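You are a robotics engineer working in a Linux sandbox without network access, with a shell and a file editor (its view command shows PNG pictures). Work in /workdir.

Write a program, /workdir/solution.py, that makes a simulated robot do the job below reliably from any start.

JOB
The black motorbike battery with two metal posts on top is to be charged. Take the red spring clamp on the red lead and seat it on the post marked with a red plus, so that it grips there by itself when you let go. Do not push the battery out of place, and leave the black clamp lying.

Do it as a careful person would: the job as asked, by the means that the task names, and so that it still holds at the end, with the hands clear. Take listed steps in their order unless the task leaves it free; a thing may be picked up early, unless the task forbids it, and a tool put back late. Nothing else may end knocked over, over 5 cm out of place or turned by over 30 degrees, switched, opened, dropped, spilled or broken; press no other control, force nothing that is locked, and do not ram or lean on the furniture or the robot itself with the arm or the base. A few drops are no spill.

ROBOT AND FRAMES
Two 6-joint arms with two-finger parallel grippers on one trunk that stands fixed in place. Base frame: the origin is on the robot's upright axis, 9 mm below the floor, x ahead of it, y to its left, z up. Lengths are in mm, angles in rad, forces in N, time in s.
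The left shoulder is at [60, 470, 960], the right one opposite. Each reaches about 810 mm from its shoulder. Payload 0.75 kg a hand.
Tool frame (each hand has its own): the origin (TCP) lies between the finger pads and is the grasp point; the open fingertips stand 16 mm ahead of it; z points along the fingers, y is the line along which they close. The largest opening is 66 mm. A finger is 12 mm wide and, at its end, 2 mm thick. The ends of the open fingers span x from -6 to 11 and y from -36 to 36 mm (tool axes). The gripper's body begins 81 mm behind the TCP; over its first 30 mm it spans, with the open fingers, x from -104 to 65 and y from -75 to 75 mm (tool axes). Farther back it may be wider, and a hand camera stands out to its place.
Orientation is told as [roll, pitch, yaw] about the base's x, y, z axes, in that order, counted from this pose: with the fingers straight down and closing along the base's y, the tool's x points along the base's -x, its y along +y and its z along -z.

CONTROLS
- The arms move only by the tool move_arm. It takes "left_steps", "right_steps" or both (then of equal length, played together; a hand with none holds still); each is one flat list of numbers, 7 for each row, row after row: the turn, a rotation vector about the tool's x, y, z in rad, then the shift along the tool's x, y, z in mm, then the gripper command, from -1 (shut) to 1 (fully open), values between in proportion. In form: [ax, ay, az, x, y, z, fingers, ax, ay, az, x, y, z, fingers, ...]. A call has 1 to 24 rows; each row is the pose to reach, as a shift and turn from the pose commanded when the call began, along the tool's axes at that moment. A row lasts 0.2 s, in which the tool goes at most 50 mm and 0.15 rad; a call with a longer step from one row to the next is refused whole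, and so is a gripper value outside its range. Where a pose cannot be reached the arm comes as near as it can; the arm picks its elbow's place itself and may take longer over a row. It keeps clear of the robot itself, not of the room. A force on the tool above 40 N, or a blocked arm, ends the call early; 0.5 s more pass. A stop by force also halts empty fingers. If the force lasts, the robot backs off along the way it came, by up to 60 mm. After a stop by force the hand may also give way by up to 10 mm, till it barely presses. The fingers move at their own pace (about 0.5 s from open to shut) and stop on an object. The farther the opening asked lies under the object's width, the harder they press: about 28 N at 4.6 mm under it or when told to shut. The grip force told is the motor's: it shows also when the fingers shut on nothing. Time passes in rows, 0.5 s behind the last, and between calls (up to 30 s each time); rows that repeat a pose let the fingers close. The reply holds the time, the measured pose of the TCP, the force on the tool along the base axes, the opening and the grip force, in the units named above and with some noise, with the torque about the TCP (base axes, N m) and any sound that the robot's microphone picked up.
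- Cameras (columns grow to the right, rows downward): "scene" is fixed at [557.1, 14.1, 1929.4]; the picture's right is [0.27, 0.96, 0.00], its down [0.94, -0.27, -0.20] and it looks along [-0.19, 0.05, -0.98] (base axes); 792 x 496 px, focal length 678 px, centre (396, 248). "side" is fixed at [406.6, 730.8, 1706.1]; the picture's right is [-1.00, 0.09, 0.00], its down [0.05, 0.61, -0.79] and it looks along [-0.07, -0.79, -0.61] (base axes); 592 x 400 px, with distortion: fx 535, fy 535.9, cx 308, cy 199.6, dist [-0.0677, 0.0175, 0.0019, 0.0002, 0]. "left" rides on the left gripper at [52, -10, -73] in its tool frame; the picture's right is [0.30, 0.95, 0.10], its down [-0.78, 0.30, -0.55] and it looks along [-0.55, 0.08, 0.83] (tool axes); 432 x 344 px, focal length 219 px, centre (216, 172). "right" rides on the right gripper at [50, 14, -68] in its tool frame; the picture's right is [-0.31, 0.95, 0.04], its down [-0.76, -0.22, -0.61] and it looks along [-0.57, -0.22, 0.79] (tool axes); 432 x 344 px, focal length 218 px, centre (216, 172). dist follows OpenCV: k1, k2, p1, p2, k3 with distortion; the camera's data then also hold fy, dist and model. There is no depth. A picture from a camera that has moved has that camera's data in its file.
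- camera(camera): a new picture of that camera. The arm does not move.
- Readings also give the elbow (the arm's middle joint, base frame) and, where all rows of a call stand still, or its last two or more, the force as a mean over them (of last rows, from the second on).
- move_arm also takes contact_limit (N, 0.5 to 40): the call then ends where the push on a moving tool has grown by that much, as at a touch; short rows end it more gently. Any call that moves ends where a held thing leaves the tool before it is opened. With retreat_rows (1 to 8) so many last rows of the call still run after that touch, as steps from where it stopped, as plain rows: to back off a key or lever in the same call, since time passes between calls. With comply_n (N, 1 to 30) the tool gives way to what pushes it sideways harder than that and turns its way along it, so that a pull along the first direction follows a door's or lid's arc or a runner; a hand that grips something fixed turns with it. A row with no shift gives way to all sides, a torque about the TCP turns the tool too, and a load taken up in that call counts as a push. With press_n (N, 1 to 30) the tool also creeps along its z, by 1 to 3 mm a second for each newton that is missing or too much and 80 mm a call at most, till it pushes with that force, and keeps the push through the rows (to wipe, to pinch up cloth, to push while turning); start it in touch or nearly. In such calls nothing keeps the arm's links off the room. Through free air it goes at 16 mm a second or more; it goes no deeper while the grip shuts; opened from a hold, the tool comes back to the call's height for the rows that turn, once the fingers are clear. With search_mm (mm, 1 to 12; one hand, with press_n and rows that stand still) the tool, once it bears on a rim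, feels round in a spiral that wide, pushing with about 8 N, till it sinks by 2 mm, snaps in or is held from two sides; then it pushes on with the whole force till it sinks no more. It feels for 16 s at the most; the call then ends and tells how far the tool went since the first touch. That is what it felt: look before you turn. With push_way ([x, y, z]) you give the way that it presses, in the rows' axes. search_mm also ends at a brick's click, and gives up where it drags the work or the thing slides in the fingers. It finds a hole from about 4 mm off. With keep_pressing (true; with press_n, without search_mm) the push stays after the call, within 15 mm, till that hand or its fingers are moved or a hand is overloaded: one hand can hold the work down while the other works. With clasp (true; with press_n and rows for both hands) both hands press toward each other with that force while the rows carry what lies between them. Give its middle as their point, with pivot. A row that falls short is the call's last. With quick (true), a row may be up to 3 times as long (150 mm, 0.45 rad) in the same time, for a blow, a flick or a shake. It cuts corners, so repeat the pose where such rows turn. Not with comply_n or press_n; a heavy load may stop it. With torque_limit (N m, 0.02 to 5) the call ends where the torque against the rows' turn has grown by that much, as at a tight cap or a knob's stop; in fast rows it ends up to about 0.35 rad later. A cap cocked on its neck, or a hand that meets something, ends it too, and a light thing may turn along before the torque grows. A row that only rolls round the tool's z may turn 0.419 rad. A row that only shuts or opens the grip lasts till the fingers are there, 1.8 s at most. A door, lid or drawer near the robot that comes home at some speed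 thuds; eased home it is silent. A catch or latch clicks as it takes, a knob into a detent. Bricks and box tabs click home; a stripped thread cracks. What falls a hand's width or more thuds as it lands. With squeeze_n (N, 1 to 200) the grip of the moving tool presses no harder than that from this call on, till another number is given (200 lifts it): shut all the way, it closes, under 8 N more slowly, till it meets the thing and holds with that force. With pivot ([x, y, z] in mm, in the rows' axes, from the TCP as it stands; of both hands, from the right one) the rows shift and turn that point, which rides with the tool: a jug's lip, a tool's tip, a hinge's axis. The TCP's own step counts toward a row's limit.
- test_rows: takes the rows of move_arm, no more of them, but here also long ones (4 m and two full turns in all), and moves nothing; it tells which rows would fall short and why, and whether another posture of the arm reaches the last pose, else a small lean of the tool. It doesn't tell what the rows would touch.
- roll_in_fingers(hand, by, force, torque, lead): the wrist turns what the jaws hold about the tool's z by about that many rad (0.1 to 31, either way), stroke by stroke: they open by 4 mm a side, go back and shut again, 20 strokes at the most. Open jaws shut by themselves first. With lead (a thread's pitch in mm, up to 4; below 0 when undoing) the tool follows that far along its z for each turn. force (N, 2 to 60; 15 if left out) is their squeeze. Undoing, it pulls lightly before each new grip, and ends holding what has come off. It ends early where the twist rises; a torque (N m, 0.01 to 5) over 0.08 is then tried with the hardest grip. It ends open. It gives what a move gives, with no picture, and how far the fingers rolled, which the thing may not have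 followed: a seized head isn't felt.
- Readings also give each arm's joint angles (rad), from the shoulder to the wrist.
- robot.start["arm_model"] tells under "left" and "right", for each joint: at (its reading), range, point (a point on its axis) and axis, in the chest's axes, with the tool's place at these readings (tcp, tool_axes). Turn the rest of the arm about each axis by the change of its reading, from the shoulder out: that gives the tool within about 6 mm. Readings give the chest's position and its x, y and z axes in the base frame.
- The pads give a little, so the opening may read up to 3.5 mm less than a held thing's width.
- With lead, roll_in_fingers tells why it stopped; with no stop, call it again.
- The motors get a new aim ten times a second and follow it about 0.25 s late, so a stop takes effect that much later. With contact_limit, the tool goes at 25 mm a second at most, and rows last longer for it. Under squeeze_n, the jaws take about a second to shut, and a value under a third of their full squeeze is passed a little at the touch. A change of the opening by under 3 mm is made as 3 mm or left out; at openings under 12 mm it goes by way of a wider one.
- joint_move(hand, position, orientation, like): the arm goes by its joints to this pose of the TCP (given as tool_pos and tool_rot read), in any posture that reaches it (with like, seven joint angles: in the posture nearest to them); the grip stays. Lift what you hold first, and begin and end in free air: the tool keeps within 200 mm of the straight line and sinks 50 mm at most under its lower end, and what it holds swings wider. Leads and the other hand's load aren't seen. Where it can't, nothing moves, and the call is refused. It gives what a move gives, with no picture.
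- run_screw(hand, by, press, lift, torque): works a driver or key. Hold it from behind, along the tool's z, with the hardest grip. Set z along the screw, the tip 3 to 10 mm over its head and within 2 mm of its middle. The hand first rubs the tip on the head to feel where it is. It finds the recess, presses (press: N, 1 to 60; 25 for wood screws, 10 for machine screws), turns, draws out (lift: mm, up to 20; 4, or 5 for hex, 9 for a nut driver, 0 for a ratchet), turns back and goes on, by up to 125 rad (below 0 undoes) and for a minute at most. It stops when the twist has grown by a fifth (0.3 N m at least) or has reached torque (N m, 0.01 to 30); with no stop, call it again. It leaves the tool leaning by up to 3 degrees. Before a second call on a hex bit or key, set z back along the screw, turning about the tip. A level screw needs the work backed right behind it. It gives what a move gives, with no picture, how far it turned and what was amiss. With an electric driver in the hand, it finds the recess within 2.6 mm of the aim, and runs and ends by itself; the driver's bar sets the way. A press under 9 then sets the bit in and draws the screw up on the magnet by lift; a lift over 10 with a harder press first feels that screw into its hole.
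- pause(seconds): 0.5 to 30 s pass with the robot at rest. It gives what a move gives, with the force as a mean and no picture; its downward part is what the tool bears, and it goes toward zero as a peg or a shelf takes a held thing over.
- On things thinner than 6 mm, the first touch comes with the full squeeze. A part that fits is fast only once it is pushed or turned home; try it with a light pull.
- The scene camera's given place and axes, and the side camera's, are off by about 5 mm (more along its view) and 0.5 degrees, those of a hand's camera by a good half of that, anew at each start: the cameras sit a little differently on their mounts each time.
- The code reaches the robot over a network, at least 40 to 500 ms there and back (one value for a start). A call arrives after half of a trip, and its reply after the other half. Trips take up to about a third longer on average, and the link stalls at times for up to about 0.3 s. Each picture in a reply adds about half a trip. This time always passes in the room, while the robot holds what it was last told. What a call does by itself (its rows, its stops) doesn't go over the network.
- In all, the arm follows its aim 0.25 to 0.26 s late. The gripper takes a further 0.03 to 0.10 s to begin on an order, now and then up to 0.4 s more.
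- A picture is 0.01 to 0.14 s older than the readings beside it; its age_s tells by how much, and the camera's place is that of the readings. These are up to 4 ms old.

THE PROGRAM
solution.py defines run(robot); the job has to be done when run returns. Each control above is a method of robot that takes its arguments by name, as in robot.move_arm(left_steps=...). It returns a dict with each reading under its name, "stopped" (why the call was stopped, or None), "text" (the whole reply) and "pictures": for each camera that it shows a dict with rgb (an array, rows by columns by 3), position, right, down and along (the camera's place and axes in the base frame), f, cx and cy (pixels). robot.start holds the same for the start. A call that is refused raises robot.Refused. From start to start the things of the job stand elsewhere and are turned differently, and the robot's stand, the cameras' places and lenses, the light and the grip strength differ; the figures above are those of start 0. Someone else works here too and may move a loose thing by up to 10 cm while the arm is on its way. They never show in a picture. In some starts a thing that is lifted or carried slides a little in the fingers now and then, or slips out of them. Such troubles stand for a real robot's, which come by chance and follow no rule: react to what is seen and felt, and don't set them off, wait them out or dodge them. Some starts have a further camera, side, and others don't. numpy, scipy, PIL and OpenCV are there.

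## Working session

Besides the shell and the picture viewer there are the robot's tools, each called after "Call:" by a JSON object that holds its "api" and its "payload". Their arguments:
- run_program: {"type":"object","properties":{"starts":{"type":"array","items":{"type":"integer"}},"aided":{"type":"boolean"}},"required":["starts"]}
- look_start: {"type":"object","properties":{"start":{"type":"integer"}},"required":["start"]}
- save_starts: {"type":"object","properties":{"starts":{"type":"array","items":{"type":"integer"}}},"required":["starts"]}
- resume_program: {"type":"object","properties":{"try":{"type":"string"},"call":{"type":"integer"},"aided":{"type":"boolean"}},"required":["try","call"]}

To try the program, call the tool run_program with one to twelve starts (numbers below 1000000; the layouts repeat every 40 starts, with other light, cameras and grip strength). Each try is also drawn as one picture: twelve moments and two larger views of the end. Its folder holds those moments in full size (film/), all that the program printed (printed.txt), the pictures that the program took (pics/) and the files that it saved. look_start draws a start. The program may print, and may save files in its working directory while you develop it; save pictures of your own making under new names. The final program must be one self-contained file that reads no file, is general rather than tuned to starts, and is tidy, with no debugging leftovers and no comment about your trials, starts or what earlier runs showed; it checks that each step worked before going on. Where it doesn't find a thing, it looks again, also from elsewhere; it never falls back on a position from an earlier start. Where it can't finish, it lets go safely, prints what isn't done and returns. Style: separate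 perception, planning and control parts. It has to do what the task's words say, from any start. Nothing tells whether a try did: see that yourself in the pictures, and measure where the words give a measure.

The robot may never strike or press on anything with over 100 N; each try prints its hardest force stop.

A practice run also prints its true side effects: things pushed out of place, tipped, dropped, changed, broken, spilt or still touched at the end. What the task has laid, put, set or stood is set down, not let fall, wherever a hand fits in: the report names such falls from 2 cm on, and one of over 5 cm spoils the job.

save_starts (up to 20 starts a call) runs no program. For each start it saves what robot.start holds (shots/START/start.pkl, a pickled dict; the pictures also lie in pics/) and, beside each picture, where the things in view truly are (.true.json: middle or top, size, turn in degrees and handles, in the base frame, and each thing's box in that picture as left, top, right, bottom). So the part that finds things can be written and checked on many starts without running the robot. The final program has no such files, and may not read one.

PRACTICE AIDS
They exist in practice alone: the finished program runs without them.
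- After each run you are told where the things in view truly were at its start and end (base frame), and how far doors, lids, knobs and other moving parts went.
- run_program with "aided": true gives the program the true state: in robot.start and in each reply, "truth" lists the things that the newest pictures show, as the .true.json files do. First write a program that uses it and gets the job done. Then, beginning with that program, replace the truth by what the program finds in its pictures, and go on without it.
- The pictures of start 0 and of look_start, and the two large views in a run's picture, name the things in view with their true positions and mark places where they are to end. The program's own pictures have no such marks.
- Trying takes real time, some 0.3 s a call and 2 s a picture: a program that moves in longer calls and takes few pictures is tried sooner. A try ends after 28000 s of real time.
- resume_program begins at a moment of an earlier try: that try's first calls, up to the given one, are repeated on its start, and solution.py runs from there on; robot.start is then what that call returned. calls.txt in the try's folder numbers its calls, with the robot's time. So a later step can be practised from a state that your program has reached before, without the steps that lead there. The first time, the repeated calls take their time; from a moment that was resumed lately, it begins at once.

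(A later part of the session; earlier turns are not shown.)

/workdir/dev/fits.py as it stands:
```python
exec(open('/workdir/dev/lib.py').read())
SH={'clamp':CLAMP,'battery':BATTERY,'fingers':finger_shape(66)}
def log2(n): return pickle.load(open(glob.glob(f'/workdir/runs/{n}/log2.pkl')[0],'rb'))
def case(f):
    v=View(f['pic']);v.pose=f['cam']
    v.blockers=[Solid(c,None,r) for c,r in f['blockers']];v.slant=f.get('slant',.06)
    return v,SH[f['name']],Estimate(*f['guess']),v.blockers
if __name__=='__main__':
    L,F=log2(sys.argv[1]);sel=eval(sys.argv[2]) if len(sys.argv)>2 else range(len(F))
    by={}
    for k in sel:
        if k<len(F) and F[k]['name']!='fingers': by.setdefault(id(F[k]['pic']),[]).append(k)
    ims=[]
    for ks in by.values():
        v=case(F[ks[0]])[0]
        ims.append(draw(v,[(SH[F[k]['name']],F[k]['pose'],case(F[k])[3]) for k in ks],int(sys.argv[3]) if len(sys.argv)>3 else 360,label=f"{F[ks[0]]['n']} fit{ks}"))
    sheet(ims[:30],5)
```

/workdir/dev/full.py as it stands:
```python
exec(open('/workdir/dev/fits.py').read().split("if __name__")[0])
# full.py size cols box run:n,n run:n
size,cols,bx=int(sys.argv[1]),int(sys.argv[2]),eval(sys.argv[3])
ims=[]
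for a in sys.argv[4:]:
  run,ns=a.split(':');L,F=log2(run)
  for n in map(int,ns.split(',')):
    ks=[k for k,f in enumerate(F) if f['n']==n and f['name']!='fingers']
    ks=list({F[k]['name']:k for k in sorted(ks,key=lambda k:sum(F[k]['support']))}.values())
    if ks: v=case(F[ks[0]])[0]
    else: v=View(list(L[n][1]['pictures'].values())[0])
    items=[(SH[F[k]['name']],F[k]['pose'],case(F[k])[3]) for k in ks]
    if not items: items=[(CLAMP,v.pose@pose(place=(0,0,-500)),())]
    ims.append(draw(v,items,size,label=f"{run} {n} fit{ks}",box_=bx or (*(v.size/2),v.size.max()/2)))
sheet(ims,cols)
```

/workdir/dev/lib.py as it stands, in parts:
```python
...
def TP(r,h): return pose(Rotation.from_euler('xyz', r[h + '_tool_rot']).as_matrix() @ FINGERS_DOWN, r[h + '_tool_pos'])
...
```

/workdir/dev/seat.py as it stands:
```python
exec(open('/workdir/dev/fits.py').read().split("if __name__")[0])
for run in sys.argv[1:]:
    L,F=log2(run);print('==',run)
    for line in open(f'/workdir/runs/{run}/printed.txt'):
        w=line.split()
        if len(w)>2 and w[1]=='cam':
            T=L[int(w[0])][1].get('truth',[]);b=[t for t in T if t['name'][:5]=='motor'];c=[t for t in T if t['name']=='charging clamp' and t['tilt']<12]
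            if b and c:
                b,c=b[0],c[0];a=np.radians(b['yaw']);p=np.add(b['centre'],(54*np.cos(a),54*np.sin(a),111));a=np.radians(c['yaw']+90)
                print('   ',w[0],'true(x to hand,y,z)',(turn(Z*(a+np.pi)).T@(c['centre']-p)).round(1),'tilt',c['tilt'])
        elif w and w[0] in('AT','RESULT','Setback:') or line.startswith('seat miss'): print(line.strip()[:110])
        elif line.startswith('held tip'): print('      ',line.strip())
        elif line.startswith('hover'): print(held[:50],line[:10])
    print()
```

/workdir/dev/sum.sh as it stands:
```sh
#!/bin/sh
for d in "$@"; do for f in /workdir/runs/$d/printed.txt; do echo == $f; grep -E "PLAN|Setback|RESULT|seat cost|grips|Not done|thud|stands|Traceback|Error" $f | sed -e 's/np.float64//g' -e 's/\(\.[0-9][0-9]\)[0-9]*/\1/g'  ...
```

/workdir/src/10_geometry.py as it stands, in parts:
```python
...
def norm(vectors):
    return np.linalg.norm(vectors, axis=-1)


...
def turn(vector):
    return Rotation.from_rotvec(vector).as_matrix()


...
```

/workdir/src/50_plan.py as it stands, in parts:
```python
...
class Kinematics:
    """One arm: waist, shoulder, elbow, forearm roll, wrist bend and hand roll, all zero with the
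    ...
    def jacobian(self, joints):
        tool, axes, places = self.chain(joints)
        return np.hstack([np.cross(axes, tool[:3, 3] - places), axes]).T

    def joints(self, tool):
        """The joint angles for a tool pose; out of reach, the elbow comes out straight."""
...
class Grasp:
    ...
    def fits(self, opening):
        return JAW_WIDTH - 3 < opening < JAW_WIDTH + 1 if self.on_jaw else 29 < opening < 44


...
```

Call:
{"api": "run_program", "payload": {"starts": [13,1,6,17,4,8], "aided": true}}

```text
start 13: the program ran to its end; ended at 365 s after 185 calls; force stops 0; side effects: none; picture: runs/020_start13/film.png
truly, at the start (base frame, mm): charging clamp middle [357.0, 34.0, 885.0], turned -91.0 degrees; motorbike battery middle [442.0, -81.0, 948.0], turned 158.0 degrees; charging clamp middle [358.0, 154.0, 885.0], turned -91.0 degrees; black charging lead middle [463.0, 217.0, 881.0]; battery pack middle [375.0, -362.0, 903.0], turned -118.0 degrees; red charging lead middle [540.0, -14.0, 881.0]; charger mode dial middle [632.0, -7.0, 962.0], turned to 0.0 degrees (shut 0.0, open 90.0); battery charger switch middle [633.0, 66.0, 935.0], turned to 0.0 degrees (shut 0.0, open 90.0); battery pack middle [509.0, -362.0, 903.0], turned -98.0 degrees
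truly, at the end (base frame, mm): charging clamp middle [384.0, -60.0, 1057.0], turned -111.0 degrees; motorbike battery middle [439.0, -75.0, 948.0], turned 164.0 degrees; hand brush middle [394.0, 673.0, 916.0], turned -96.0 degrees; battery pack middle [375.0, -362.0, 903.0], turned -118.0 degrees; clean spark plug middle [405.0, -527.0, 887.0], turned -5.0 degrees; battery pack middle [509.0, -362.0, 903.0], turned -98.0 degrees; sooty spark plug middle [480.0, -668.0, 887.0], turned 19.0 degrees; black charging lead middle [463.0, 217.0, 881.0]; spark plug tester switch middle [625.0, -654.0, 935.0], turned to 0.0 degrees (shut 0.0, open 90.0)
truly, parts that move: charger mode dial turns from 0 (shut) to 90 (open) degrees: 0 at the start, 0 to 0 on the way, 0 at the end; battery charger switch turns from 0 (shut) to 90 (open) degrees: 0 at the start, 0 to 0 on the way, 0 at the end; spark plug tester switch turns from 0 (shut) to 90 (open) degrees: 0 at the start, 0 to 0 on the way, 0 at the end; electrics bench first drawer slides from 0 (shut) to 440 (open) mm: 0 at the start, 0 to 0 on the way, 0 at the end; electrics bench second drawer slides from 0 (shut) to 440 (open) mm: 0 at the start, 0 to 0 on the way, 0 at the end; tool pack charger switch turns from 0 (shut) to 90 (open) degrees: 0 at the start, 0 to 0 on the way, 0 at the end; electrics bench third drawer slides from 0 (shut) to 440 (open) mm: 0 at the start, 0 to 0 on the way, 0 at the end

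start 1: the program ran to its end; ended at 105 s after 61 calls; force stops 0; side effects: none; picture: runs/020_start1/film.png
truly, at the start (base frame, mm): charging clamp middle [524.0, -345.0, 879.0], turned -128.0 degrees; motorbike battery middle [476.0, -595.0, 939.0], turned -77.0 degrees; battery pack middle [302.0, -663.0, 897.0], turned -113.0 degrees; red charging lead middle [622.0, -476.0, 875.0]; battery pack middle [389.0, -759.0, 897.0], turned -144.0 degrees; charging clamp middle [598.0, -251.0, 879.0], turned -128.0 degrees; charger mode dial middle [717.0, -545.0, 956.0], turned to 0.0 degrees (shut 0.0, open 90.0); tool pack charger switch middle [547.0, -763.0, 928.0], turned to 0.0 degrees (shut 0.0, open 90.0)
truly, at the end (base frame, mm): charging clamp middle [488.0, -647.0, 1051.0], turned -92.0 degrees; motorbike battery middle [476.0, -595.0, 939.0], turned -77.0 degrees; red charging lead middle [573.0, -554.0, 969.0]; battery pack middle [302.0, -663.0, 897.0], turned -113.0 degrees; battery pack middle [389.0, -759.0, 897.0], turned -144.0 degrees
truly, parts that move: charger mode dial turns from 0 (shut) to 90 (open) degrees: 0 at the start, 0 to 0 on the way, 0 at the end; tool pack charger switch turns from 0 (shut) to 90 (open) degrees: 0 at the start, 0 to 0 on the way, 0 at the end; battery charger switch turns from 0 (shut) to 90 (open) degrees: 0 at the start, 0 to 0 on the way, 0 at the end; electrics bench first drawer slides from 0 (shut) to 440 (open) mm: 0 at the start, 0 to 0 on the way, 0 at the end; electrics bench second drawer slides from 0 (shut) to 440 (open) mm: 0 at the start, 0 to 0 on the way, 0 at the end; electrics bench third drawer slides from 0 (shut) to 440 (open) mm: 0 at the start,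 0 to 0 on the way, 0 at the end; injectors drawer slides from 0 (shut) to 133 (open) mm: 0 at the start, 0 to 0 on the way, 0 at the end; clips drawer slides from 0 (shut) to 133 (open) mm: 0 at the start, 0 to 0 on the way, 0 at the end

start 6: the program ran to its end; ended at 99 s after 43 calls; force stops 0; side effects: none; picture: runs/020_start6/film.png
truly, at the start (base frame, mm): charging clamp middle [440.0, 164.0, 884.0], turned -88.0 degrees; motorbike battery middle [450.0, 26.0, 945.0], turned 115.0 degrees; charging clamp middle [436.0, 284.0, 884.0], turned -88.0 degrees; battery pack middle [477.0, -231.0, 903.0], turned -105.0 degrees; black charging lead middle [555.0, 363.0, 880.0]; red charging lead middle [597.0, 137.0, 880.0]; battery pack middle [608.0, -222.0, 903.0], turned -90.0 degrees
truly, at the end (base frame, mm): charging clamp middle [427.0, 75.0, 1056.0], turned -157.0 degrees; motorbike battery middle [450.0, 26.0, 945.0], turned 115.0 degrees; charging clamp middle [436.0, 284.0, 884.0], turned -88.0 degrees; clean spark plug middle [559.0, -411.0, 886.0], turned 44.0 degrees; black charging lead middle [555.0, 363.0, 880.0]; sooty spark plug middle [570.0, -589.0, 886.0], turned 27.0 degrees; battery pack middle [477.0, -231.0, 903.0], turned -105.0 degrees
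truly, parts that move: charger mode dial turns from 0 (shut) to 90 (open) degrees: 0 at the start, 0 to 0 on the way, 0 at the end; battery charger switch turns from 0 (shut) to 90 (open) degrees: 0 at the start, 0 to 0 on the way, 0 at the end; electrics bench first drawer slides from 0 (shut) to 440 (open) mm: 0 at the start, 0 to 0 on the way, 0 at the end; electrics bench second drawer slides from 0 (shut) to 440 (open) mm: 0 at the start, 0 to 0 on the way, 0 at the end; tool pack charger switch turns from 0 (shut) to 90 (open) degrees: 0 at the start, 0 to 0 on the way, 0 at the end; electrics bench third drawer slides from 0 (shut) to 440 (open) mm: 74.1 at the start, 74.1 to 74.1 on the way, 74.1 at the end

start 17: the program ran to its end; ended at 142 s after 59 calls; force stops 0; side effects: none; picture: runs/020_start17/film.png
truly, at the start (base frame, mm): charging clamp middle [344.0, 96.0, 879.0], turned -91.0 degrees; motorbike battery middle [396.0, -13.0, 939.0], turned -9.0 degrees; charging clamp middle [345.0, 216.0, 879.0], turned -91.0 degrees; battery pack middle [355.0, -292.0, 897.0], turned -71.0 degrees; black charging lead middle [457.0, 263.0, 875.0]; red charging lead middle [506.0, 55.0, 875.0]; battery pack middle [490.0, -295.0, 897.0], turned -85.0 degrees; battery charger switch middle [620.0, 127.0, 928.0], turned to 0.0 degrees (shut 0.0, open 90.0); charger mode dial middle [619.0, 54.0, 956.0], turned to 0.0 degrees (shut 0.0, open 90.0); tool pack charger switch middle [615.0, -223.0, 928.0], turned to 0.0 degrees (shut 0.0, open 90.0)
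truly, at the end (base frame, mm): charging clamp middle [449.0, -21.0, 1051.0], turned -169.0 degrees; motorbike battery middle [396.0, -13.0, 939.0], turned -9.0 degrees; clean spark plug middle [464.0, -521.0, 880.0], turned 36.0 degrees; battery pack middle [355.0, -292.0, 897.0], turned -71.0 degrees; sooty spark plug middle [465.0, -607.0, 880.0], turned 19.0 degrees; battery pack middle [490.0, -295.0, 897.0], turned -85.0 degrees; black charging lead middle [457.0, 263.0, 875.0]; charging clamp middle [345.0, 216.0, 879.0], turned -91.0 degrees; spark plug tester switch middle [609.0, -593.0, 928.0], turned to 0.0 degrees (shut 0.0, open 90.0); spark plug tester hood middle [706.0, -570.0, 1048.0], turned to -0.0 degrees (shut 0.0, open 100.0)
truly, parts that move: battery charger switch turns from 0 (shut) to 90 (open) degrees: 0 at the start, 0 to 0 on the way, 0 at the end; charger mode dial turns from 0 (shut) to 90 (open) degrees: 0 at the start, 0 to 0 on the way, 0 at the end; tool pack charger switch turns from 0 (shut) to 90 (open) degrees: 0 at the start, 0 to 0 on the way, 0 at the end; spark plug tester switch turns from 0 (shut) to 90 (open) degrees: 0 at the start, 0 to 0 on the way, 0 at the end; spark plug tester hood turns from 0 (shut) to 100 (open) degrees: -0 at the start, -0 to -0 on the way, -0 at the end; electrics bench first drawer slides from 0 (shut) to 440 (open) mm: 0 at the start, 0 to 0 on the way, 0 at the end; electrics bench second drawer slides from 0 (shut) to 440 (open) mm: 0 at the start, 0 to 0 on the way, 0 at the end; electrics bench third drawer slides from 0 (shut) to 440 (open) mm: 0 at the start, 0 to 0 on the way, 0 at the end

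start 4: the program ran to its end; ended at 83 s after 41 calls; force stops 0; side effects: none; picture: runs/020_start4/film.png
truly, at the start (base frame, mm): charging clamp middle [455.0, 112.0, 894.0], turned -86.0 degrees; motorbike battery middle [454.0, -42.0, 954.0], turned -164.0 degrees; charging clamp middle [447.0, 232.0, 894.0], turned -86.0 degrees; battery pack middle [520.0, -283.0, 912.0], turned -82.0 degrees
truly, at the end (base frame, mm): charging clamp middle [402.0, -57.0, 1066.0], turned -120.0 degrees; motorbike battery middle [454.0, -42.0, 954.0], turned -164.0 degrees; battery pack middle [520.0, -283.0, 912.0], turned -82.0 degrees; charging clamp middle [447.0, 232.0, 894.0], turned -86.0 degrees; clean spark plug middle [611.0, -487.0, 895.0], turned 40.0 degrees; black charging lead middle [596.0, 332.0, 890.0]
truly, parts that move: battery charger switch turns from 0 (shut) to 90 (open) degrees: 0 at the start, 0 to 0 on the way, 0 at the end; charger mode dial turns from 0 (shut) to 90 (open) degrees: 0 at the start, 0 to 0 on the way, 0 at the end; electrics bench first drawer slides from 0 (shut) to 440 (open) mm: 0 at the start, 0 to 0 on the way, 0 at the end; electrics bench second drawer slides from 0 (shut) to 440 (open) mm: 0 at the start, 0 to 0 on the way, 0 at the end; tool pack charger switch turns from 0 (shut) to 90 (open) degrees: 0 at the start, 0 to 0 on the way, 0 at the end; electrics bench third drawer slides from 0 (shut) to 440 (open) mm: 51.7 at the start, 51.7 to 51.7 on the way, 51.7 at the end

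start 8: the program ran to its end; ended at 187 s after 82 calls; force stops 0; side effects: none; picture: runs/020_start8/film.png
truly, at the start (base frame, mm): charging clamp middle [344.0, 152.0, 885.0], turned -84.0 degrees; motorbike battery middle [425.0, 15.0, 946.0], turned 96.0 degrees; charging clamp middle [331.0, 272.0, 885.0], turned -84.0 degrees; red charging lead middle [518.0, 133.0, 881.0]; clean spark plug middle [549.0, -432.0, 887.0], turned 58.0 degrees; charger mode dial middle [623.0, 146.0, 963.0], turned to 0.0 degrees (shut 0.0, open 90.0); battery pack middle [413.0, -223.0, 904.0], turned -91.0 degrees; black charging lead middle [473.0, 367.0, 881.0]; sooty spark plug middle [554.0, -529.0, 887.0], turned 26.0 degrees; battery charger switch middle [614.0, 218.0, 935.0], turned to 0.0 degrees (shut 0.0, open 90.0); battery pack middle [526.0, -234.0, 904.0], turned -80.0 degrees; electrics bench first drawer middle [517.0, 122.0, 759.0], slid to 0.0 (shut 0.0, open 440.0)
truly, at the end (base frame, mm): charging clamp middle [419.0, 69.0, 1057.0], turned -114.0 degrees; motorbike battery middle [425.0, 15.0, 946.0], turned 96.0 degrees; clean spark plug middle [549.0, -432.0, 887.0], turned 58.0 degrees; battery pack middle [413.0, -223.0, 904.0], turned -91.0 degrees; sooty spark plug middle [554.0, -529.0, 887.0], turned 26.0 degrees; black charging lead middle [473.0, 367.0, 881.0]; charging clamp middle [331.0, 272.0, 885.0], turned -84.0 degrees; hand brush middle [302.0, 791.0, 917.0], turned -89.0 degrees; battery pack middle [526.0, -234.0, 904.0], turned -80.0 degrees
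truly, parts that move: charger mode dial turns from 0 (shut) to 90 (open) degrees: 0 at the start, 0 to 0 on the way, 0 at the end; battery charger switch turns from 0 (shut) to 90 (open) degrees: 0 at the start, 0 to 0 on the way, 0 at the end; electrics bench first drawer slides from 0 (shut) to 440 (open) mm: 0 at the start, 0 to 0 on the way, 0 at the end; electrics bench second drawer slides from 0 (shut) to 440 (open) mm: 63.7 at the start, 63.7 to 63.7 on the way, 63.7 at the end; tool pack charger switch turns from 0 (shut) to 90 (open) degrees: 0 at the start, 0 to 0 on the way, 0 at the end; electrics bench third drawer slides from 0 (shut) to 440 (open) mm: 0 at the start, 0 to 0 on the way, 0 at the end
```

```bash
cd /workdir && dev/sum.sh '020_start*' | cut -c1-110; grep -E "held tip|Setback|cam scene|touch_down>press" runs/020_start13/printed.txt | awk '/touch_down/{l=$0;next} {if(l){print l;l=""};print}' | cut -c1-130 | uniq | head -50
```

```text
== /workdir/runs/020_start1/printed.txt
PLAN right 0.15 Grasp(on_jaw=True, tilt=(0.3), lean=(0.0))
Setback: the right arm: stopped in row 4 (right hand): the held thing left the tool; the commanded pose is now
PLAN right 0.15 Grasp(on_jaw=True, tilt=(0.3), lean=(0.0))
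seat cost 0.10 4.45
RESULT 12.0 [ 1.77  0.95 23.31] snap [ 1.28  0.02 -0.76]
stands True
The red clamp grips the plus post.
== /workdir/runs/020_start13/printed.txt
PLAN left 0.62 Grasp(on_jaw=True, tilt=(0.07), lean=(-0.09))
Setback: the left arm: stopped in row 5 (left hand): the held thing left the tool; the commanded pose is now t
PLAN left 0.73 Grasp(on_jaw=True, tilt=(0.07), lean=(-0.09))
seat cost 0.16 6.19
Setback: the clamp has shifted too far between the fingers.
PLAN left 0.94 Grasp(on_jaw=True, tilt=(0.0), lean=(-0.09))
Setback: the left arm: stopped in row 6 (left hand): the held thing left the tool; the commanded pose is now t
PLAN left 0.31 Grasp(on_jaw=True, tilt=(0.14), lean=(0.0))
seat cost 0.20 6.19
RESULT 18.0 [-4.91 11.29 32.37]  [ 0.24 -0.3   5.22]
RESULT 20.46 [-5.06  9.42 32.72]  [-0.05 -0.56  0.13]
RESULT 21.53 [-5.18 10.31 33.2 ]  [ 0.39 -1.26 -0.71]
RESULT 21.00 [-5.27 10.89 33.37]  [ 0.94 -0.36 -0.24]
RESULT 12.0 [-1.14 -0.87 22.03] snap [0.9  0.04 2.11]
stands True
The red clamp grips the plus post.
== /workdir/runs/020_start17/printed.txt
PLAN left 1.74 Grasp(on_jaw=True, tilt=(0.37), lean=(-0.30))
seat cost 0.23 1.91
RESULT 22.01 [-11.41  12.73  32.11]  [2.47 1.81 2.24]
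RESULT 20.03 [-5.86  7.75 32.02] snap [0.07 0.03 3.68]
stands True
The red clamp grips the plus post.
== /workdir/runs/020_start4/printed.txt
PLAN left 0.38 Grasp(on_jaw=True, tilt=(0.22), lean=(-0.09))
seat cost 0.12 5.49
RESULT 12.0 [ 1.26 -0.61 21.93] snap [ 1.62 -0.5   2.63]
stands True
The red clamp grips the plus post.
== /workdir/runs/020_start6/printed.txt
PLAN left 1.76 Grasp(on_jaw=True, tilt=(0.3), lean=(-0.4))
seat cost 0.19 6.19
RESULT 6.0 [-4.43  1.46  9.45] snap [ 0.08 -0.53 -0.77]
stands True
The red clamp grips the plus post.
== /workdir/runs/020_start8/printed.txt
PLAN left 0.56 Grasp(on_jaw=True, tilt=(0.3), lean=(-0.2))
seat cost 0.19 1.04
RESULT 22.77 [-7.47  9.76 35.48]  [ 0.68 -0.72 -0.42]
RESULT 22.74 [-4.57  6.3  34.35]  [-0.62 -1.52 -1.64]
RESULT 23.39 [-4.91  8.07 33.43]  [ 0.1  -1.93 -1.11]
RESULT 23.83 [ 0.59  2.88 34.79]  [ 0.66  0.94 -0.51]
RESULT 12.0 [ 2.21 -3.83 19.45] snap [ 0.65 -1.13  0.04]
stands True
The red clamp grips the plus post.
3 cam scene ([442.0, -81.0, 948.0], 158.0, 2)
4 cam scene ([442.0, -81.0, 948.0], 158.0, 2)
8 cam scene ([442.0, -81.0, 948.0], 158.0, 2)
held tip [-7.9   0.12  7.67] 0.09
Setback: the left arm: stopped in row 5 (left hand): the held thing left the tool; the commanded pose is now the measured one.
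29 cam scene ([442.0, -81.0, 948.0], 158.0, 2)
30 cam scene ([442.0, -81.0, 948.0], 158.0, 2)
34 cam scene ([442.0, -81.0, 948.0], 158.0, 2)
held tip [-7.12  0.09  8.87] 0.09
48 cam scene ([336.0, 45.0, 1031.0], -83.0, 94) ([442.0, -81.0, 948.0], 158.0, 2)
held tip [-7.01  0.03  8.81] 0.09
held tip [-6.96  0.03  9.28] 0.01
held tip [-6.82  0.    9.96] -0.1
held tip [-6.86  0.07  9.99] -0.1
Setback: the clamp has shifted too far between the fingers.
68 l touch_down>press 128.7 [322.7, 33.3, 901.2] e,w 1.04 1.297 F [2.68, -5.4, 16.24] gap 21.0  
73 cam scene ([439.0, -77.0, 948.0], 165.0, 3)
74 cam scene ([439.0, -77.0, 948.0], 165.0, 3)
78 cam scene ([439.0, -77.0, 948.0], 165.0, 3)
held tip [-7.4   0.05  9.25] -0.01
Setback: the left arm: stopped in row 6 (left hand): the held thing left the tool; the commanded pose is now the measured one.
97 cam scene ([439.0, -77.0, 948.0], 165.0, 3)
98 cam scene ([439.0, -77.0, 948.0], 165.0, 3)
102 cam scene ([439.0, -77.0, 948.0], 165.0, 3)
held tip [-9.02 -0.07  7.28] 0.14
116 cam scene ([328.0, 56.0, 1033.0], -101.0, 92) ([439.0, -77.0, 948.0], 165.0, 3)
held tip [-8.76 -0.08  7.11] 0.15
held tip [-8.95  0.    7.27] 0.13
held tip [-8.83  0.02  7.92] 0.08
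held tip [-8.68  0.01  9.07] 0.03
held tip [-8.86 -0.06  9.22] 0.02
held tip [-9.25 -0.12  9.55] 0.01
held tip [-9.72  0.05 13.62] -0.08
held tip [-9.96  0.01 13.87] -0.08
held tip [-10.11  -0.02  13.26] -0.07
held tip [-10.42  -0.04  11.94] -0.13
held tip [-10.37   0.01  11.88] -0.13
held tip [-10.72  -0.04   9.63] -0.14
185 cam scene ([384.0, -60.0, 1057.0], -111.0, 2) ([439.0, -75.0, 948.0], 164.0, 2)
```

View /workdir/runs/020_start13/film.png

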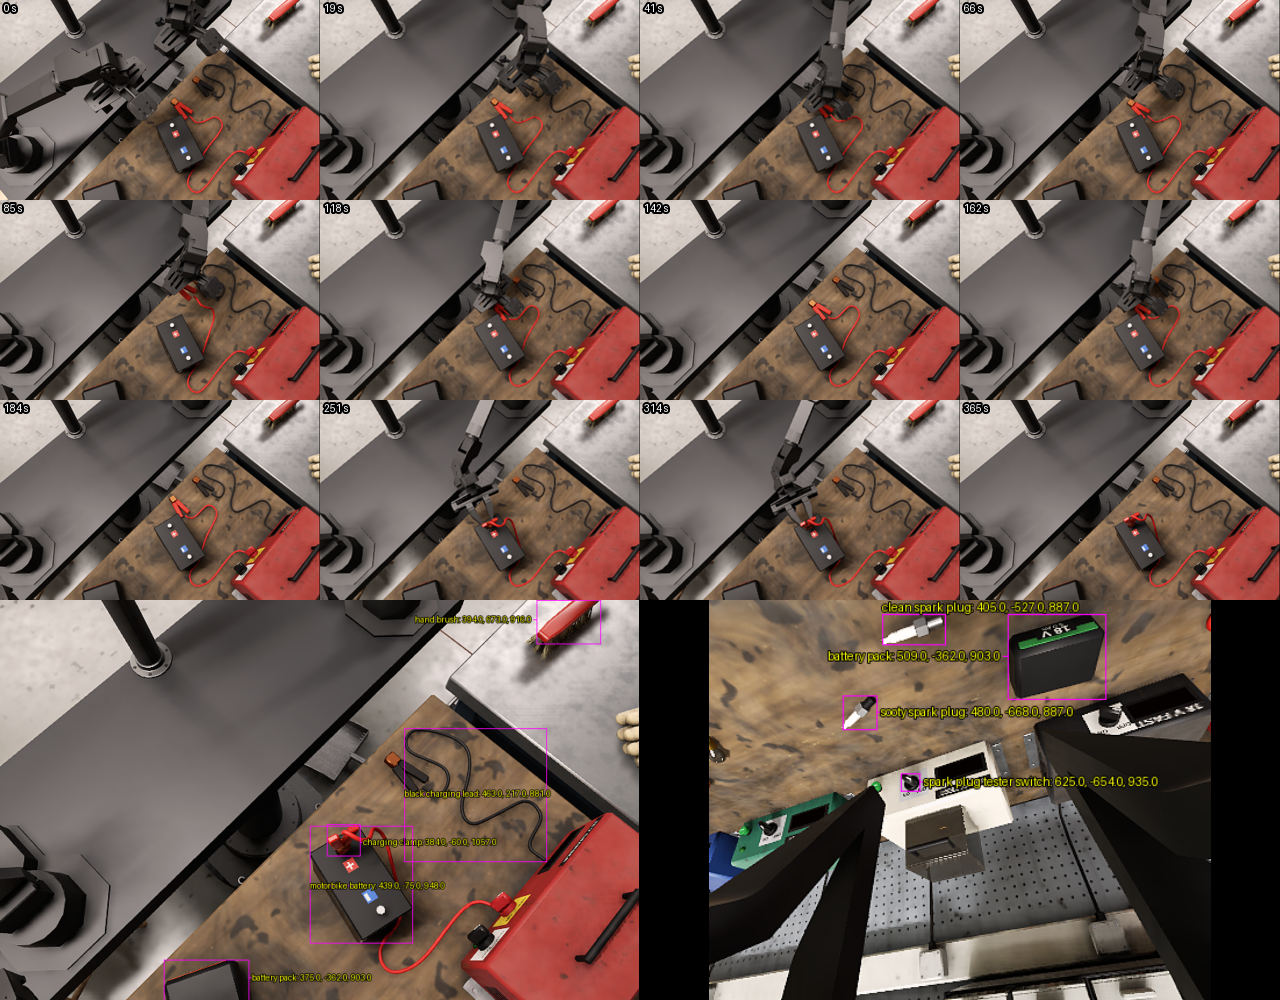

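```bash
cd /workdir && python dev/seat.py 020_start8 020_start17 2>&1 | grep -v "held tip" | cut -c1-100; grep -E "push_on|line_up" runs/020_start8/printed.txt | head -12 | cut -c1-130
```

```text
== 020_start8
seat miss [ 6.33 11.22 22.57] [ 0.01 -0.18 -0.05]
    25 true(x to hand,y,z) [ 1.1  3.4 27. ] tilt 3
seat miss [ 1.36  2.91 25.5 ] [ 0.01 -0.01 -0.02]
    27 true(x to hand,y,z) [ 2.3  0.6 24. ] tilt 2
seat miss [-0.79  0.53 23.55] [0.   0.02 0.  ]
AT [0.38 0.48 6.28]
RESULT 22.776759951772632 [-7.47  9.76 35.48]  [ 0.68 -0.72 -0.42]
    33 true(x to hand,y,z) [4.1 1.5 0. ] tilt 0
    36 true(x to hand,y,z) [ 2.7 -0.3 22. ] tilt 1
seat miss [ 1.85 -0.75 20.83] [-0.    0.02  0.  ]
AT [-0.62 -0.12  7.06]
RESULT 22.740130930720383 [-4.57  6.3  34.35]  [-0.62 -1.52 -1.64]
    46 true(x to hand,y,z) [4.6 2.8 0. ] tilt 0
    49 true(x to hand,y,z) [ 0.4 -0.1 22. ] tilt 1
seat miss [-1.89  0.11 21.33] [0.   0.03 0.  ]
AT [-0.4   0.37  6.59]
RESULT 23.39782980915519 [-4.91  8.07 33.43]  [ 0.1  -1.93 -1.11]
    55 true(x to hand,y,z) [0.1 3.  0. ] tilt 0
    58 true(x to hand,y,z) [ 1.8 -0.7 22. ] tilt 2
seat miss [-1.76 -0.82 21.36] [-0.    0.03  0.  ]
AT [1.16 0.54 6.09]
RESULT 23.83348310476751 [ 0.59  2.88 34.79]  [ 0.66  0.94 -0.51]
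    67 true(x to hand,y,z) [4.6 2.8 0. ] tilt 0
    70 true(x to hand,y,z) [ 2.7 -0.3 21. ] tilt 2
seat miss [ 2.85 -0.65 20.36] [ 0.   -0.02  0.01]
AT [0.85 0.27 5.44]
RESULT 12.0 [ 2.21 -3.83 19.45] snap [ 0.65 -1.13  0.04]
    75 true(x to hand,y,z) [-0.5 -0.5  0. ] tilt 1
    79 true(x to hand,y,z) [ 0.4 -0.1  0. ] tilt 0
    82 true(x to hand,y,z) [ 0.4 -0.1  0. ] tilt 0

== 020_start17
seat miss [ 3.81 -4.97 20.17] [ 0.01 -0.28  0.  ]
    26 true(x to hand,y,z) [-4.4 -3.9 24. ] tilt 6
seat miss [-0.51 -3.75 23.91] [ 0.   -0.1   0.01]
    28 true(x to hand,y,z) [ 1.3 -0.9 26. ] tilt 1
seat miss [ 1.07 -0.77 25.6 ] [ 0.01 -0.01  0.  ]
AT [2.27 1.81 6.44]
RESULT 22.019229685819187 [-11.41  12.73  32.11]  [2.47 1.81 2.24]
    39 true(x to hand,y,z) [ 1.8 -3.1  1. ] tilt 0
    42 true(x to hand,y,z) [ 1.5  0.1 26. ] tilt 1
seat miss [ 0.32 -0.41 25.36] [-0.    0.01  0.  ]
AT [-0.63  0.63  5.38]
RESULT 20.03141348525651 [-5.86  7.75 32.02] snap [0.07 0.03 3.68]
    52 true(x to hand,y,z) [ 2.5 -0.1  1. ] tilt 0
    56 true(x to hand,y,z) [0.5 0.2 1. ] tilt 0
    59 true(x to hand,y,z) [0.5 0.2 1. ] tilt 0

22 l line_up>settle 42.8 [408.3, 76.0, 1048.2] e,w 1.55 0.595 F [1.1, 1.4, 3.8] gap 21.1  
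24 l line_up>settle 46.9 [417.4, 85.0, 1050.1] e,w 1.67 0.576 F [0.5, -0.7, 6.4] gap 21.1  
26 l line_up>settle 50.7 [418.1, 87.5, 1046.9] e,w 1.68 0.6 F [1.1, -1.4, 6.1] gap 21.1  
28 l push_on>settle 54.1 [417.9, 88.8, 1029.5] e,w 1.71 0.59 F [0.9, -1.8, 5.2] gap 21.1  
29 l push_on>press 56.8 [418.3, 87.5, 1023.7] e,w 1.72 0.592 F [-0.29, 1.8, 13.14] gap 21.1  
30 l push_on>press 58.9 [418.4, 87.6, 1023.6] e,w 1.72 0.592 F [-2.52, 1.39, 21.33] gap 21.1  
31 l push_on>press 61.2 [418.1, 87.8, 1022.9] e,w 1.72 0.592 F [-5.13, 8.62, 26.33] gap 21.1  
32 l push_on>press 63.4 [418.2, 87.6, 1022.8] e,w 1.72 0.588 F [-7.47, 9.76, 35.48] gap 21.1  
34 l push_on>press 68.2 [417.7, 87.8, 1022.9] e,w 1.72 0.595 F [0.38, -0.03, 5.56] gap 21.1  
35 l line_up>settle 71.9 [418.1, 88.3, 1044.6] e,w 1.67 0.597 F [0.8, 1.8, 3.5] gap 21.1  
37 l push_on>settle 75.4 [417.9, 90.3, 1029.2] e,w 1.7 0.585 F [1.1, -1.9, 5.9] gap 21.1  
38 l push_on>settle 78.6 [416.0, 85.1, 1029.0] e,w 1.69 0.602 F [1.2, -1.6, 6.0] gap 21.1  
```

```bash
cd /workdir && cat > dev/t_push.py <<'E'
exec(open('/workdir/dev/fits.py').read().split("if __name__")[0])
for run in sys.argv[1:]:
    L,F=log2(run);print('==',run);last=None;k=0
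    for line in open(f'/workdir/runs/{run}/printed.txt'):
        w=line.split()
        if len(w)>3 and w[2] in('push_on>settle','push_on>press'):
            r=L[int(w[0])][1];h={'l':'left','r':'right'}[w[1]];K=Kinematics(L[0][1],h);T=TP(r,h);q=K.joints(T)
            if w[2][-1]=='e': q0,T0,k=q,T,0;continue
            k+=1
            if k in(1,3) and np.linalg.norm(r.get(h+'_mean force'))>8:
                Rw=turn(-Z*q[0]);J=K.jacobian(q0)[:3]
                print(w[0],k,'rad,tan,z',(Rw@(T-T0)[:3,3]).round(1),'dq',((q-q0)*1000).round(0).astype(int),'tan by joint',((Rw@J)[1]*(q-q0)).round(1)[[0,3,4]],'F',(Rw@r[h+'_mean force']).round(0))
E
python dev/t_push.py 020_start8 020_start17 020_start13 018_start2 019_start19 018_start0 020_start4| cut -c1-150
```

```text
== 020_start8
29 1 rad,tan,z [ 1.3 -0.3 -5.8] dq [ -2  14   5  33   5 -33] tan by joint [-1.2  0.2  0.8] F [-2.  1. 13.]
31 3 rad,tan,z [ 1.  -0.3 -6.6] dq [ -2  14   8  36   3 -23] tan by joint [-0.9  0.2  0.5] F [-10.   0.  26.]
41 1 rad,tan,z [ 1.4 -0.8 -8. ] dq [ -2  16   8  35  -1 -32] tan by joint [-1.   0.5 -0.2] F [-3. -0. 10.]
43 3 rad,tan,z [ 1.5 -0.6 -8.5] dq [ -2  17  10  43  -2 -42] tan by joint [-0.8  0.6 -0.3] F [-3. -2. 29.]
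51 1 rad,tan,z [ 1.8 -0.6 -6.1] dq [  1  12   2  12 -10 -10] tan by joint [ 0.7  0.2 -1.6] F [-6. -1. 12.]
53 3 rad,tan,z [ 2.2 -0.9 -7.4] dq [  4  13   4  12 -18  -4] tan by joint [ 1.9  0.2 -2.9] F [-9.  2. 26.]
63 1 rad,tan,z [-0.2 -0.2 -6. ] dq [ -2   8  14  42  -3 -42] tan by joint [-0.8  1.2 -0.5] F [ 3. -0. 15.]
65 3 rad,tan,z [-0.6 -0.2 -6.5] dq [ -2   8  17  45  -3 -40] tan by joint [-0.9  1.3 -0.5] F [-6.  2. 26.]
73 1 rad,tan,z [ 0.9 -1.3 -4.5] dq [ -4   8  10  39  -5 -41] tan by joint [-1.8  1.5 -0.8] F [ 6. -0. 13.]
== 020_start17
33 1 rad,tan,z [-0.3 -0.3 -2.8] dq [ -1   2  15 -47  -2  39] tan by joint [-0.7  0.1  0.3] F [-6.  3. 13.]
35 3 rad,tan,z [ 0.2 -0.1 -3.1] dq [ -3   2  14 -43  -8  38] tan by joint [-1.6  0.1  1.3] F [-13.   5.  30.]
47 1 rad,tan,z [ 0.7 -0.7  0.1] dq [  1   5   2 -33   9  31] tan by joint [ 0.4  0.2 -1.4] F [-1. -0. 14.]
49 3 rad,tan,z [ 0.7 -0.1 -1.2] dq [  2   6   1 -22   9  28] tan by joint [ 1.1  0.1 -1.3] F [-4.  2. 33.]
== 020_start13
132 1 rad,tan,z [ 0.6 -0.5 -2.4] dq [-1  7  1 13  6 -7] tan by joint [-0.5 -0.6  0.6] F [-2.  1. 16.]
134 3 rad,tan,z [ 0.6 -0.2 -2.6] dq [ 0  7  2 13  4 -4] tan by joint [-0.  -0.6  0.4] F [-12.  -1.  32.]
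142 1 rad,tan,z [-0.7 -0.2 -4.7] dq [ -1   9   4   5  10 -17] tan by joint [-0.8 -0.3  0.9] F [ 1. -0. 13.]
144 3 rad,tan,z [-0.5  0.1 -4.8] dq [  0   8   4   7   8 -18] tan by joint [-0.1 -0.4  0.7] F [-16.  -1.  30.]
152 1 rad,tan,z [ 0.4 -0.4 -4.7] dq [  1   6   8  12  -1 -11] tan by joint [ 0.5 -0.8 -0.1] F [-9. -1. 13.]
154 3 rad,tan,z [ 0.9 -0.3 -4.6] dq [  2   6  10  20  -4 -15] tan by joint [ 1.4 -1.3 -0.4] F [-6. -2. 29.]
164 1 rad,tan,z [-0.3 -0.3 -3.6] dq [  1   5  11  18   4 -13] tan by joint [ 0.8 -1.4  0.3] F [-1. -0. 13.]
166 3 rad,tan,z [-0.1  0.  -3.8] dq [ 2  5 10 19  3 -6] tan by joint [ 1.3 -1.4  0.2] F [-13.  -2.  30.]
175 1 rad,tan,z [ 0.1 -0.1 -1.8] dq [ 0  4  2  7  4 -4] tan by joint [ 0.1 -0.6  0.3] F [-3.  1. 14.]
== 018_start2
28 1 rad,tan,z [ 0.1 -1.1 -7.1] dq [-4 11  5  7  9 -5] tan by joint [-2.3 -0.2  1.4] F [ 1.  2. 12.]
30 3 rad,tan,z [ 0.3 -1.2 -7.6] dq [-4 13  4  5 10 -4] tan by joint [-2.6 -0.1  1.6] F [-3.  1. 26.]
38 1 rad,tan,z [ 0.5  0.2 -7.1] dq [  2  11   8  27  -1 -20] tan by joint [ 0.9 -0.6 -0.1] F [-2.  1. 10.]
40 3 rad,tan,z [ 1.   0.2 -7.9] dq [  3  12   8  33  -5 -29] tan by joint [ 1.8 -0.7 -0.8] F [ 1. -1. 29.]
49 1 rad,tan,z [ 0.2  0.9 -6.5] dq [  0  12   3  12   8 -16] tan by joint [-0.2 -0.2  1.4] F [-2. -1. 13.]
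== 019_start19
32 1 rad,tan,z [ 1.  -0.3 -5.6] dq [  1  11   6  24   0 -33] tan by joint [ 0.3 -0.6  0. ] F [ 2. -1. 14.]
34 3 rad,tan,z [ 1.1 -0.7 -6.5] dq [  0  12   5  19  -1 -28] tan by joint [-0.1 -0.5 -0.1] F [-5. -0. 27.]
41 1 rad,tan,z [-0.8 -1.  -7.2] dq [ -6  12   8  12  16 -13] tan by joint [-3.1 -0.3  2.4] F [ 0.  2. 12.]
43 3 rad,tan,z [-0.1 -1.3 -7.9] dq [ -4  13   9  17   9 -14] tan by joint [-2.2 -0.4  1.4] F [-1. -0. 28.]
53 1 rad,tan,z [ 0.7  0.3 -4.1] dq [  3   6   7  23  -9 -15] tan by joint [ 1.6  0.1 -1.4] F [ 0. -1. 13.]
== 018_start0
31 1 rad,tan,z [ 0.4 -0.8 -4.2] dq [ -2   7   4  23   7 -25] tan by joint [-1.3 -0.6  1.1] F [-0.  1. 14.]
33 3 rad,tan,z [ 0.9 -2.7 -5.9] dq [ -3   7   9  30   1 -34] tan by joint [-2.  -0.7  0.1] F [-1.  1. 28.]
== 020_start4
32 1 rad,tan,z [ 0.2 -0.1 -1.6] dq [ -1   5   5  27   8 -24] tan by joint [-0.5 -0.7  1.2] F [ 5.  1. 15.]
35 3 rad,tan,z [ 0.2  0.3 -2.5] dq [  0   6   6  30   8 -25] tan by joint [-0.  -0.8  1.2] F [5. 2. 7.]
```

```bash
cd /workdir && sed -i "s/^RUNS=.*/import os\nRUNS=sorted(os.path.basename(d) for g in os.environ.get('R','01[89]_*,02*').split(',') for d in glob.glob('\/workdir\/runs\/'+g) if '019_start13' not in d)/" dev/ev2.py && export OMP_NUM_THREADS=1 OPENBLAS_NUM_THREADS=1; R='020*' python dev/ev2.py; python dev/full.py 500 3 '(216,150,150)' 020_start8:23,27,58; grep -E "held tip" runs/020_start8/printed.txt
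```

```text
_start1 p0.79  0.4  0.2 q9|p0.54  0.6  0.8 q9|p0.39 -0.7  0.0 q9|p0.20 -1.4  0.4 q7
start13 p0.66  4.7 -9.2 q10|p0.56  5.2 -8.3 q10|p0.38  5.3 -8.1 q8|p0.05  4.2 -8.7 q9|p0.02  5.3 -8.4 q9|p0.02  5.3 -9.0 q10|p-0.07  4.9 -9.8 q10
start17 p0.77 -0.4  0.5 q10|p0.56 -0.3 -0.1 q9|p0.38 -0.4  0.1 q9|p0.28 -0.6 -0.1 q10|p0.26 -0.9 -0.3 q10
_start4 p0.84 -0.0  0.8 q10|p0.55  0.3  0.2 q9|p0.36 -0.7  0.4 q9|p0.21 -1.3 -0.2 q9
_start6 p0.81  0.3  0.6 q10|p0.55 -0.0  0.8 q9|p0.40  1.3  1.2 q8|p0.42  0.7  1.3 q9
_start8 p0.77 -0.0 -0.9 q9|p0.57 -0.9 -0.5 q9|p0.40 -0.3 -0.8 q9|p0.38 -2.2 -0.2 q9|p0.40 -0.0 -0.4 q9|p0.42 -1.0  0.1 q9|p0.46 -2.1 -0.1 q9
rms final [2.48 4.06 0.8 ] mean [ 0.42 -1.84 -0.61] v1 [2.19 3.42 0.84] unseen 0
held tip [-5.39  0.13  4.61] 0.36
held tip [-5.51  0.14  4.65] 0.36
held tip [-5.55  0.07  4.69] 0.36
held tip [-3.81  0.09  5.14] 0.39
held tip [-4.95  0.02  5.6 ] 0.38
held tip [-2.69  0.19  4.63] 0.4
held tip [-4.91  0.06  4.81] 0.42
held tip [-3.72  0.11  3.64] 0.45
held tip [-2.06  0.21  2.22] 0.49
held tip [-4.98  0.07  1.32] 0.47
```

View /tmp/a.png

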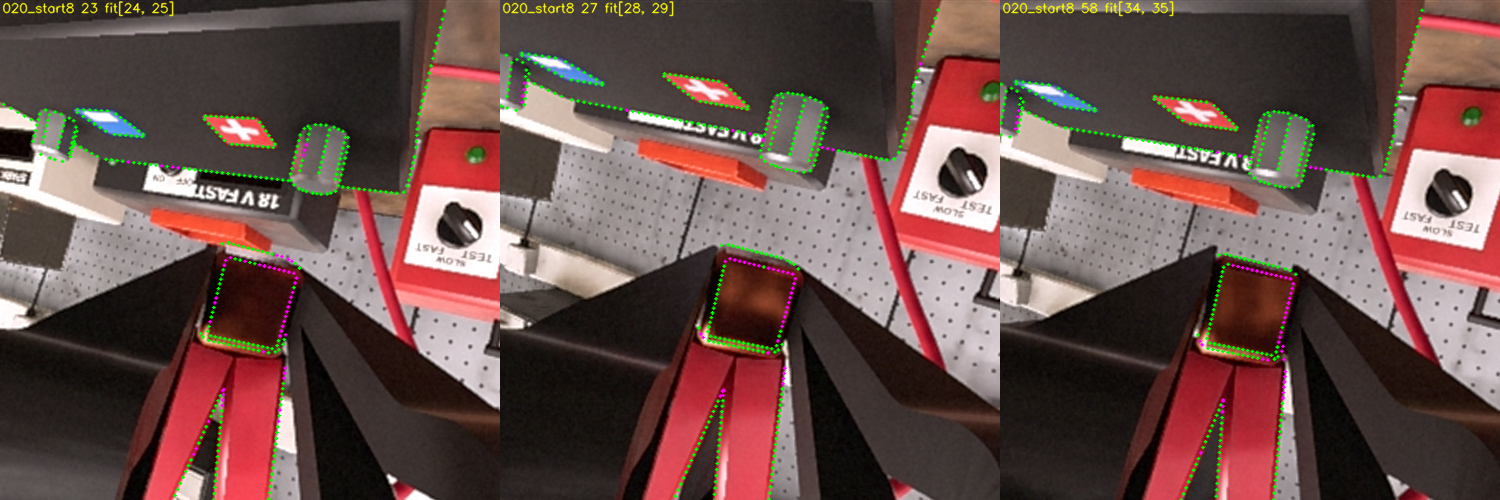

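```bash
cd /workdir && python dev/full.py 500 3 '(222,190,62)' 020_start8:21,25,27,36,58 020_start4:28
```

```text
Traceback (most recent call last):
  File "/workdir/dev/full.py", line 11, in <module>
    else: v=View(list(L[n][1]['pictures'].values())[0])
                 ~~~~~~~~~~~~~~~~~~~~~~~~~~~~~~~~~~^^^
IndexError: list index out of range
```

View /tmp/a.png

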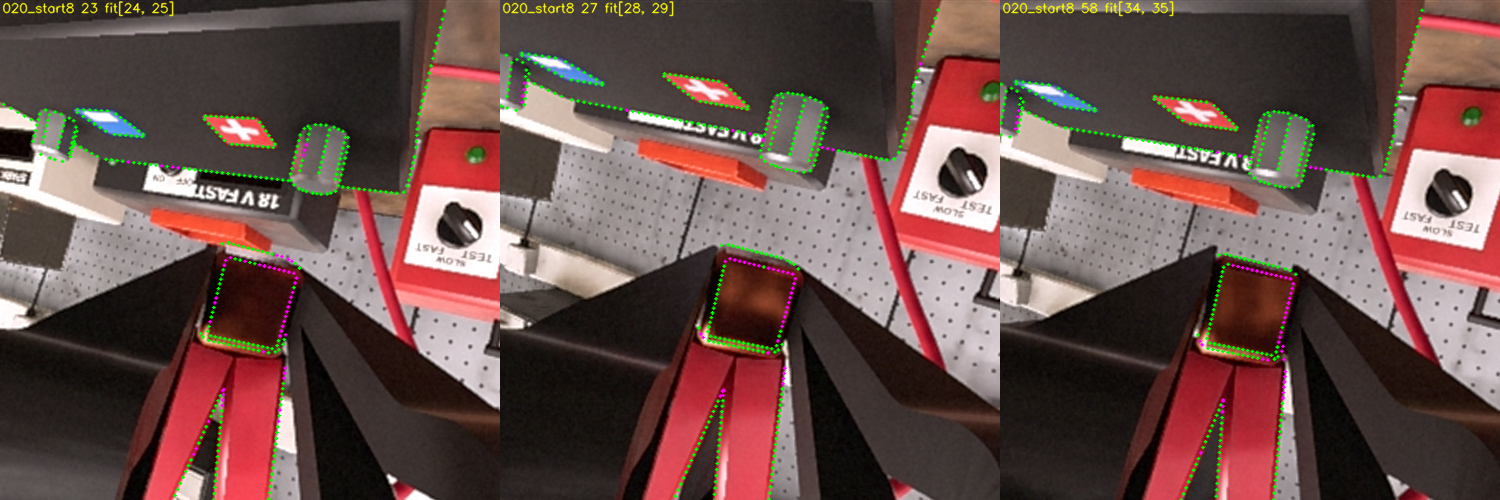

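```bash
cd /workdir && python dev/full.py 440 3 '(222,190,62)' 020_start8:21,25,27,36,58,17
```

```text
Traceback (most recent call last):
  File "/workdir/dev/full.py", line 11, in <module>
    else: v=View(list(L[n][1]['pictures'].values())[0])
                 ~~~~~~~~~~~~~~~~~~~~~~~~~~~~~~~~~~^^^
IndexError: list index out of range
```

View /tmp/a.png

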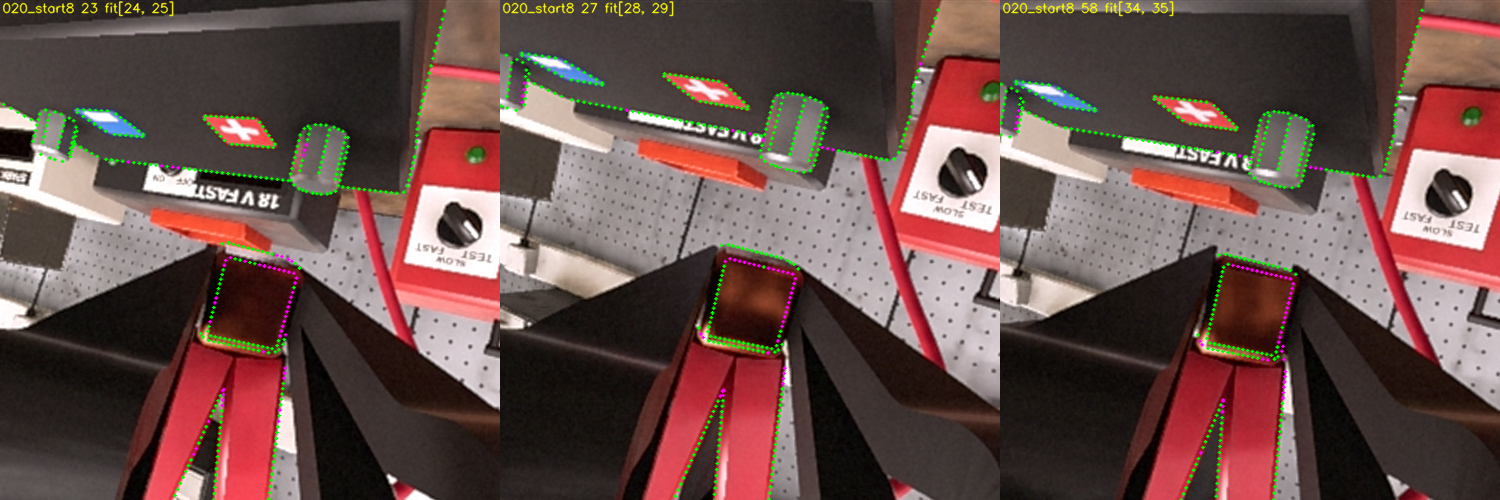

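```bash
cd /workdir && N=$(awk '/ cam left/{n=$1} /^held tip/{print n}' runs/020_start8/printed.txt | sed -n '1p;3p;5p;6p;7p;9p' | paste -sd,) && echo $N && python dev/full.py 400 3 '(222,190,62)' 020_start8:$N && echo ok
```

```text
16,21,25,27,36,58
ok
```

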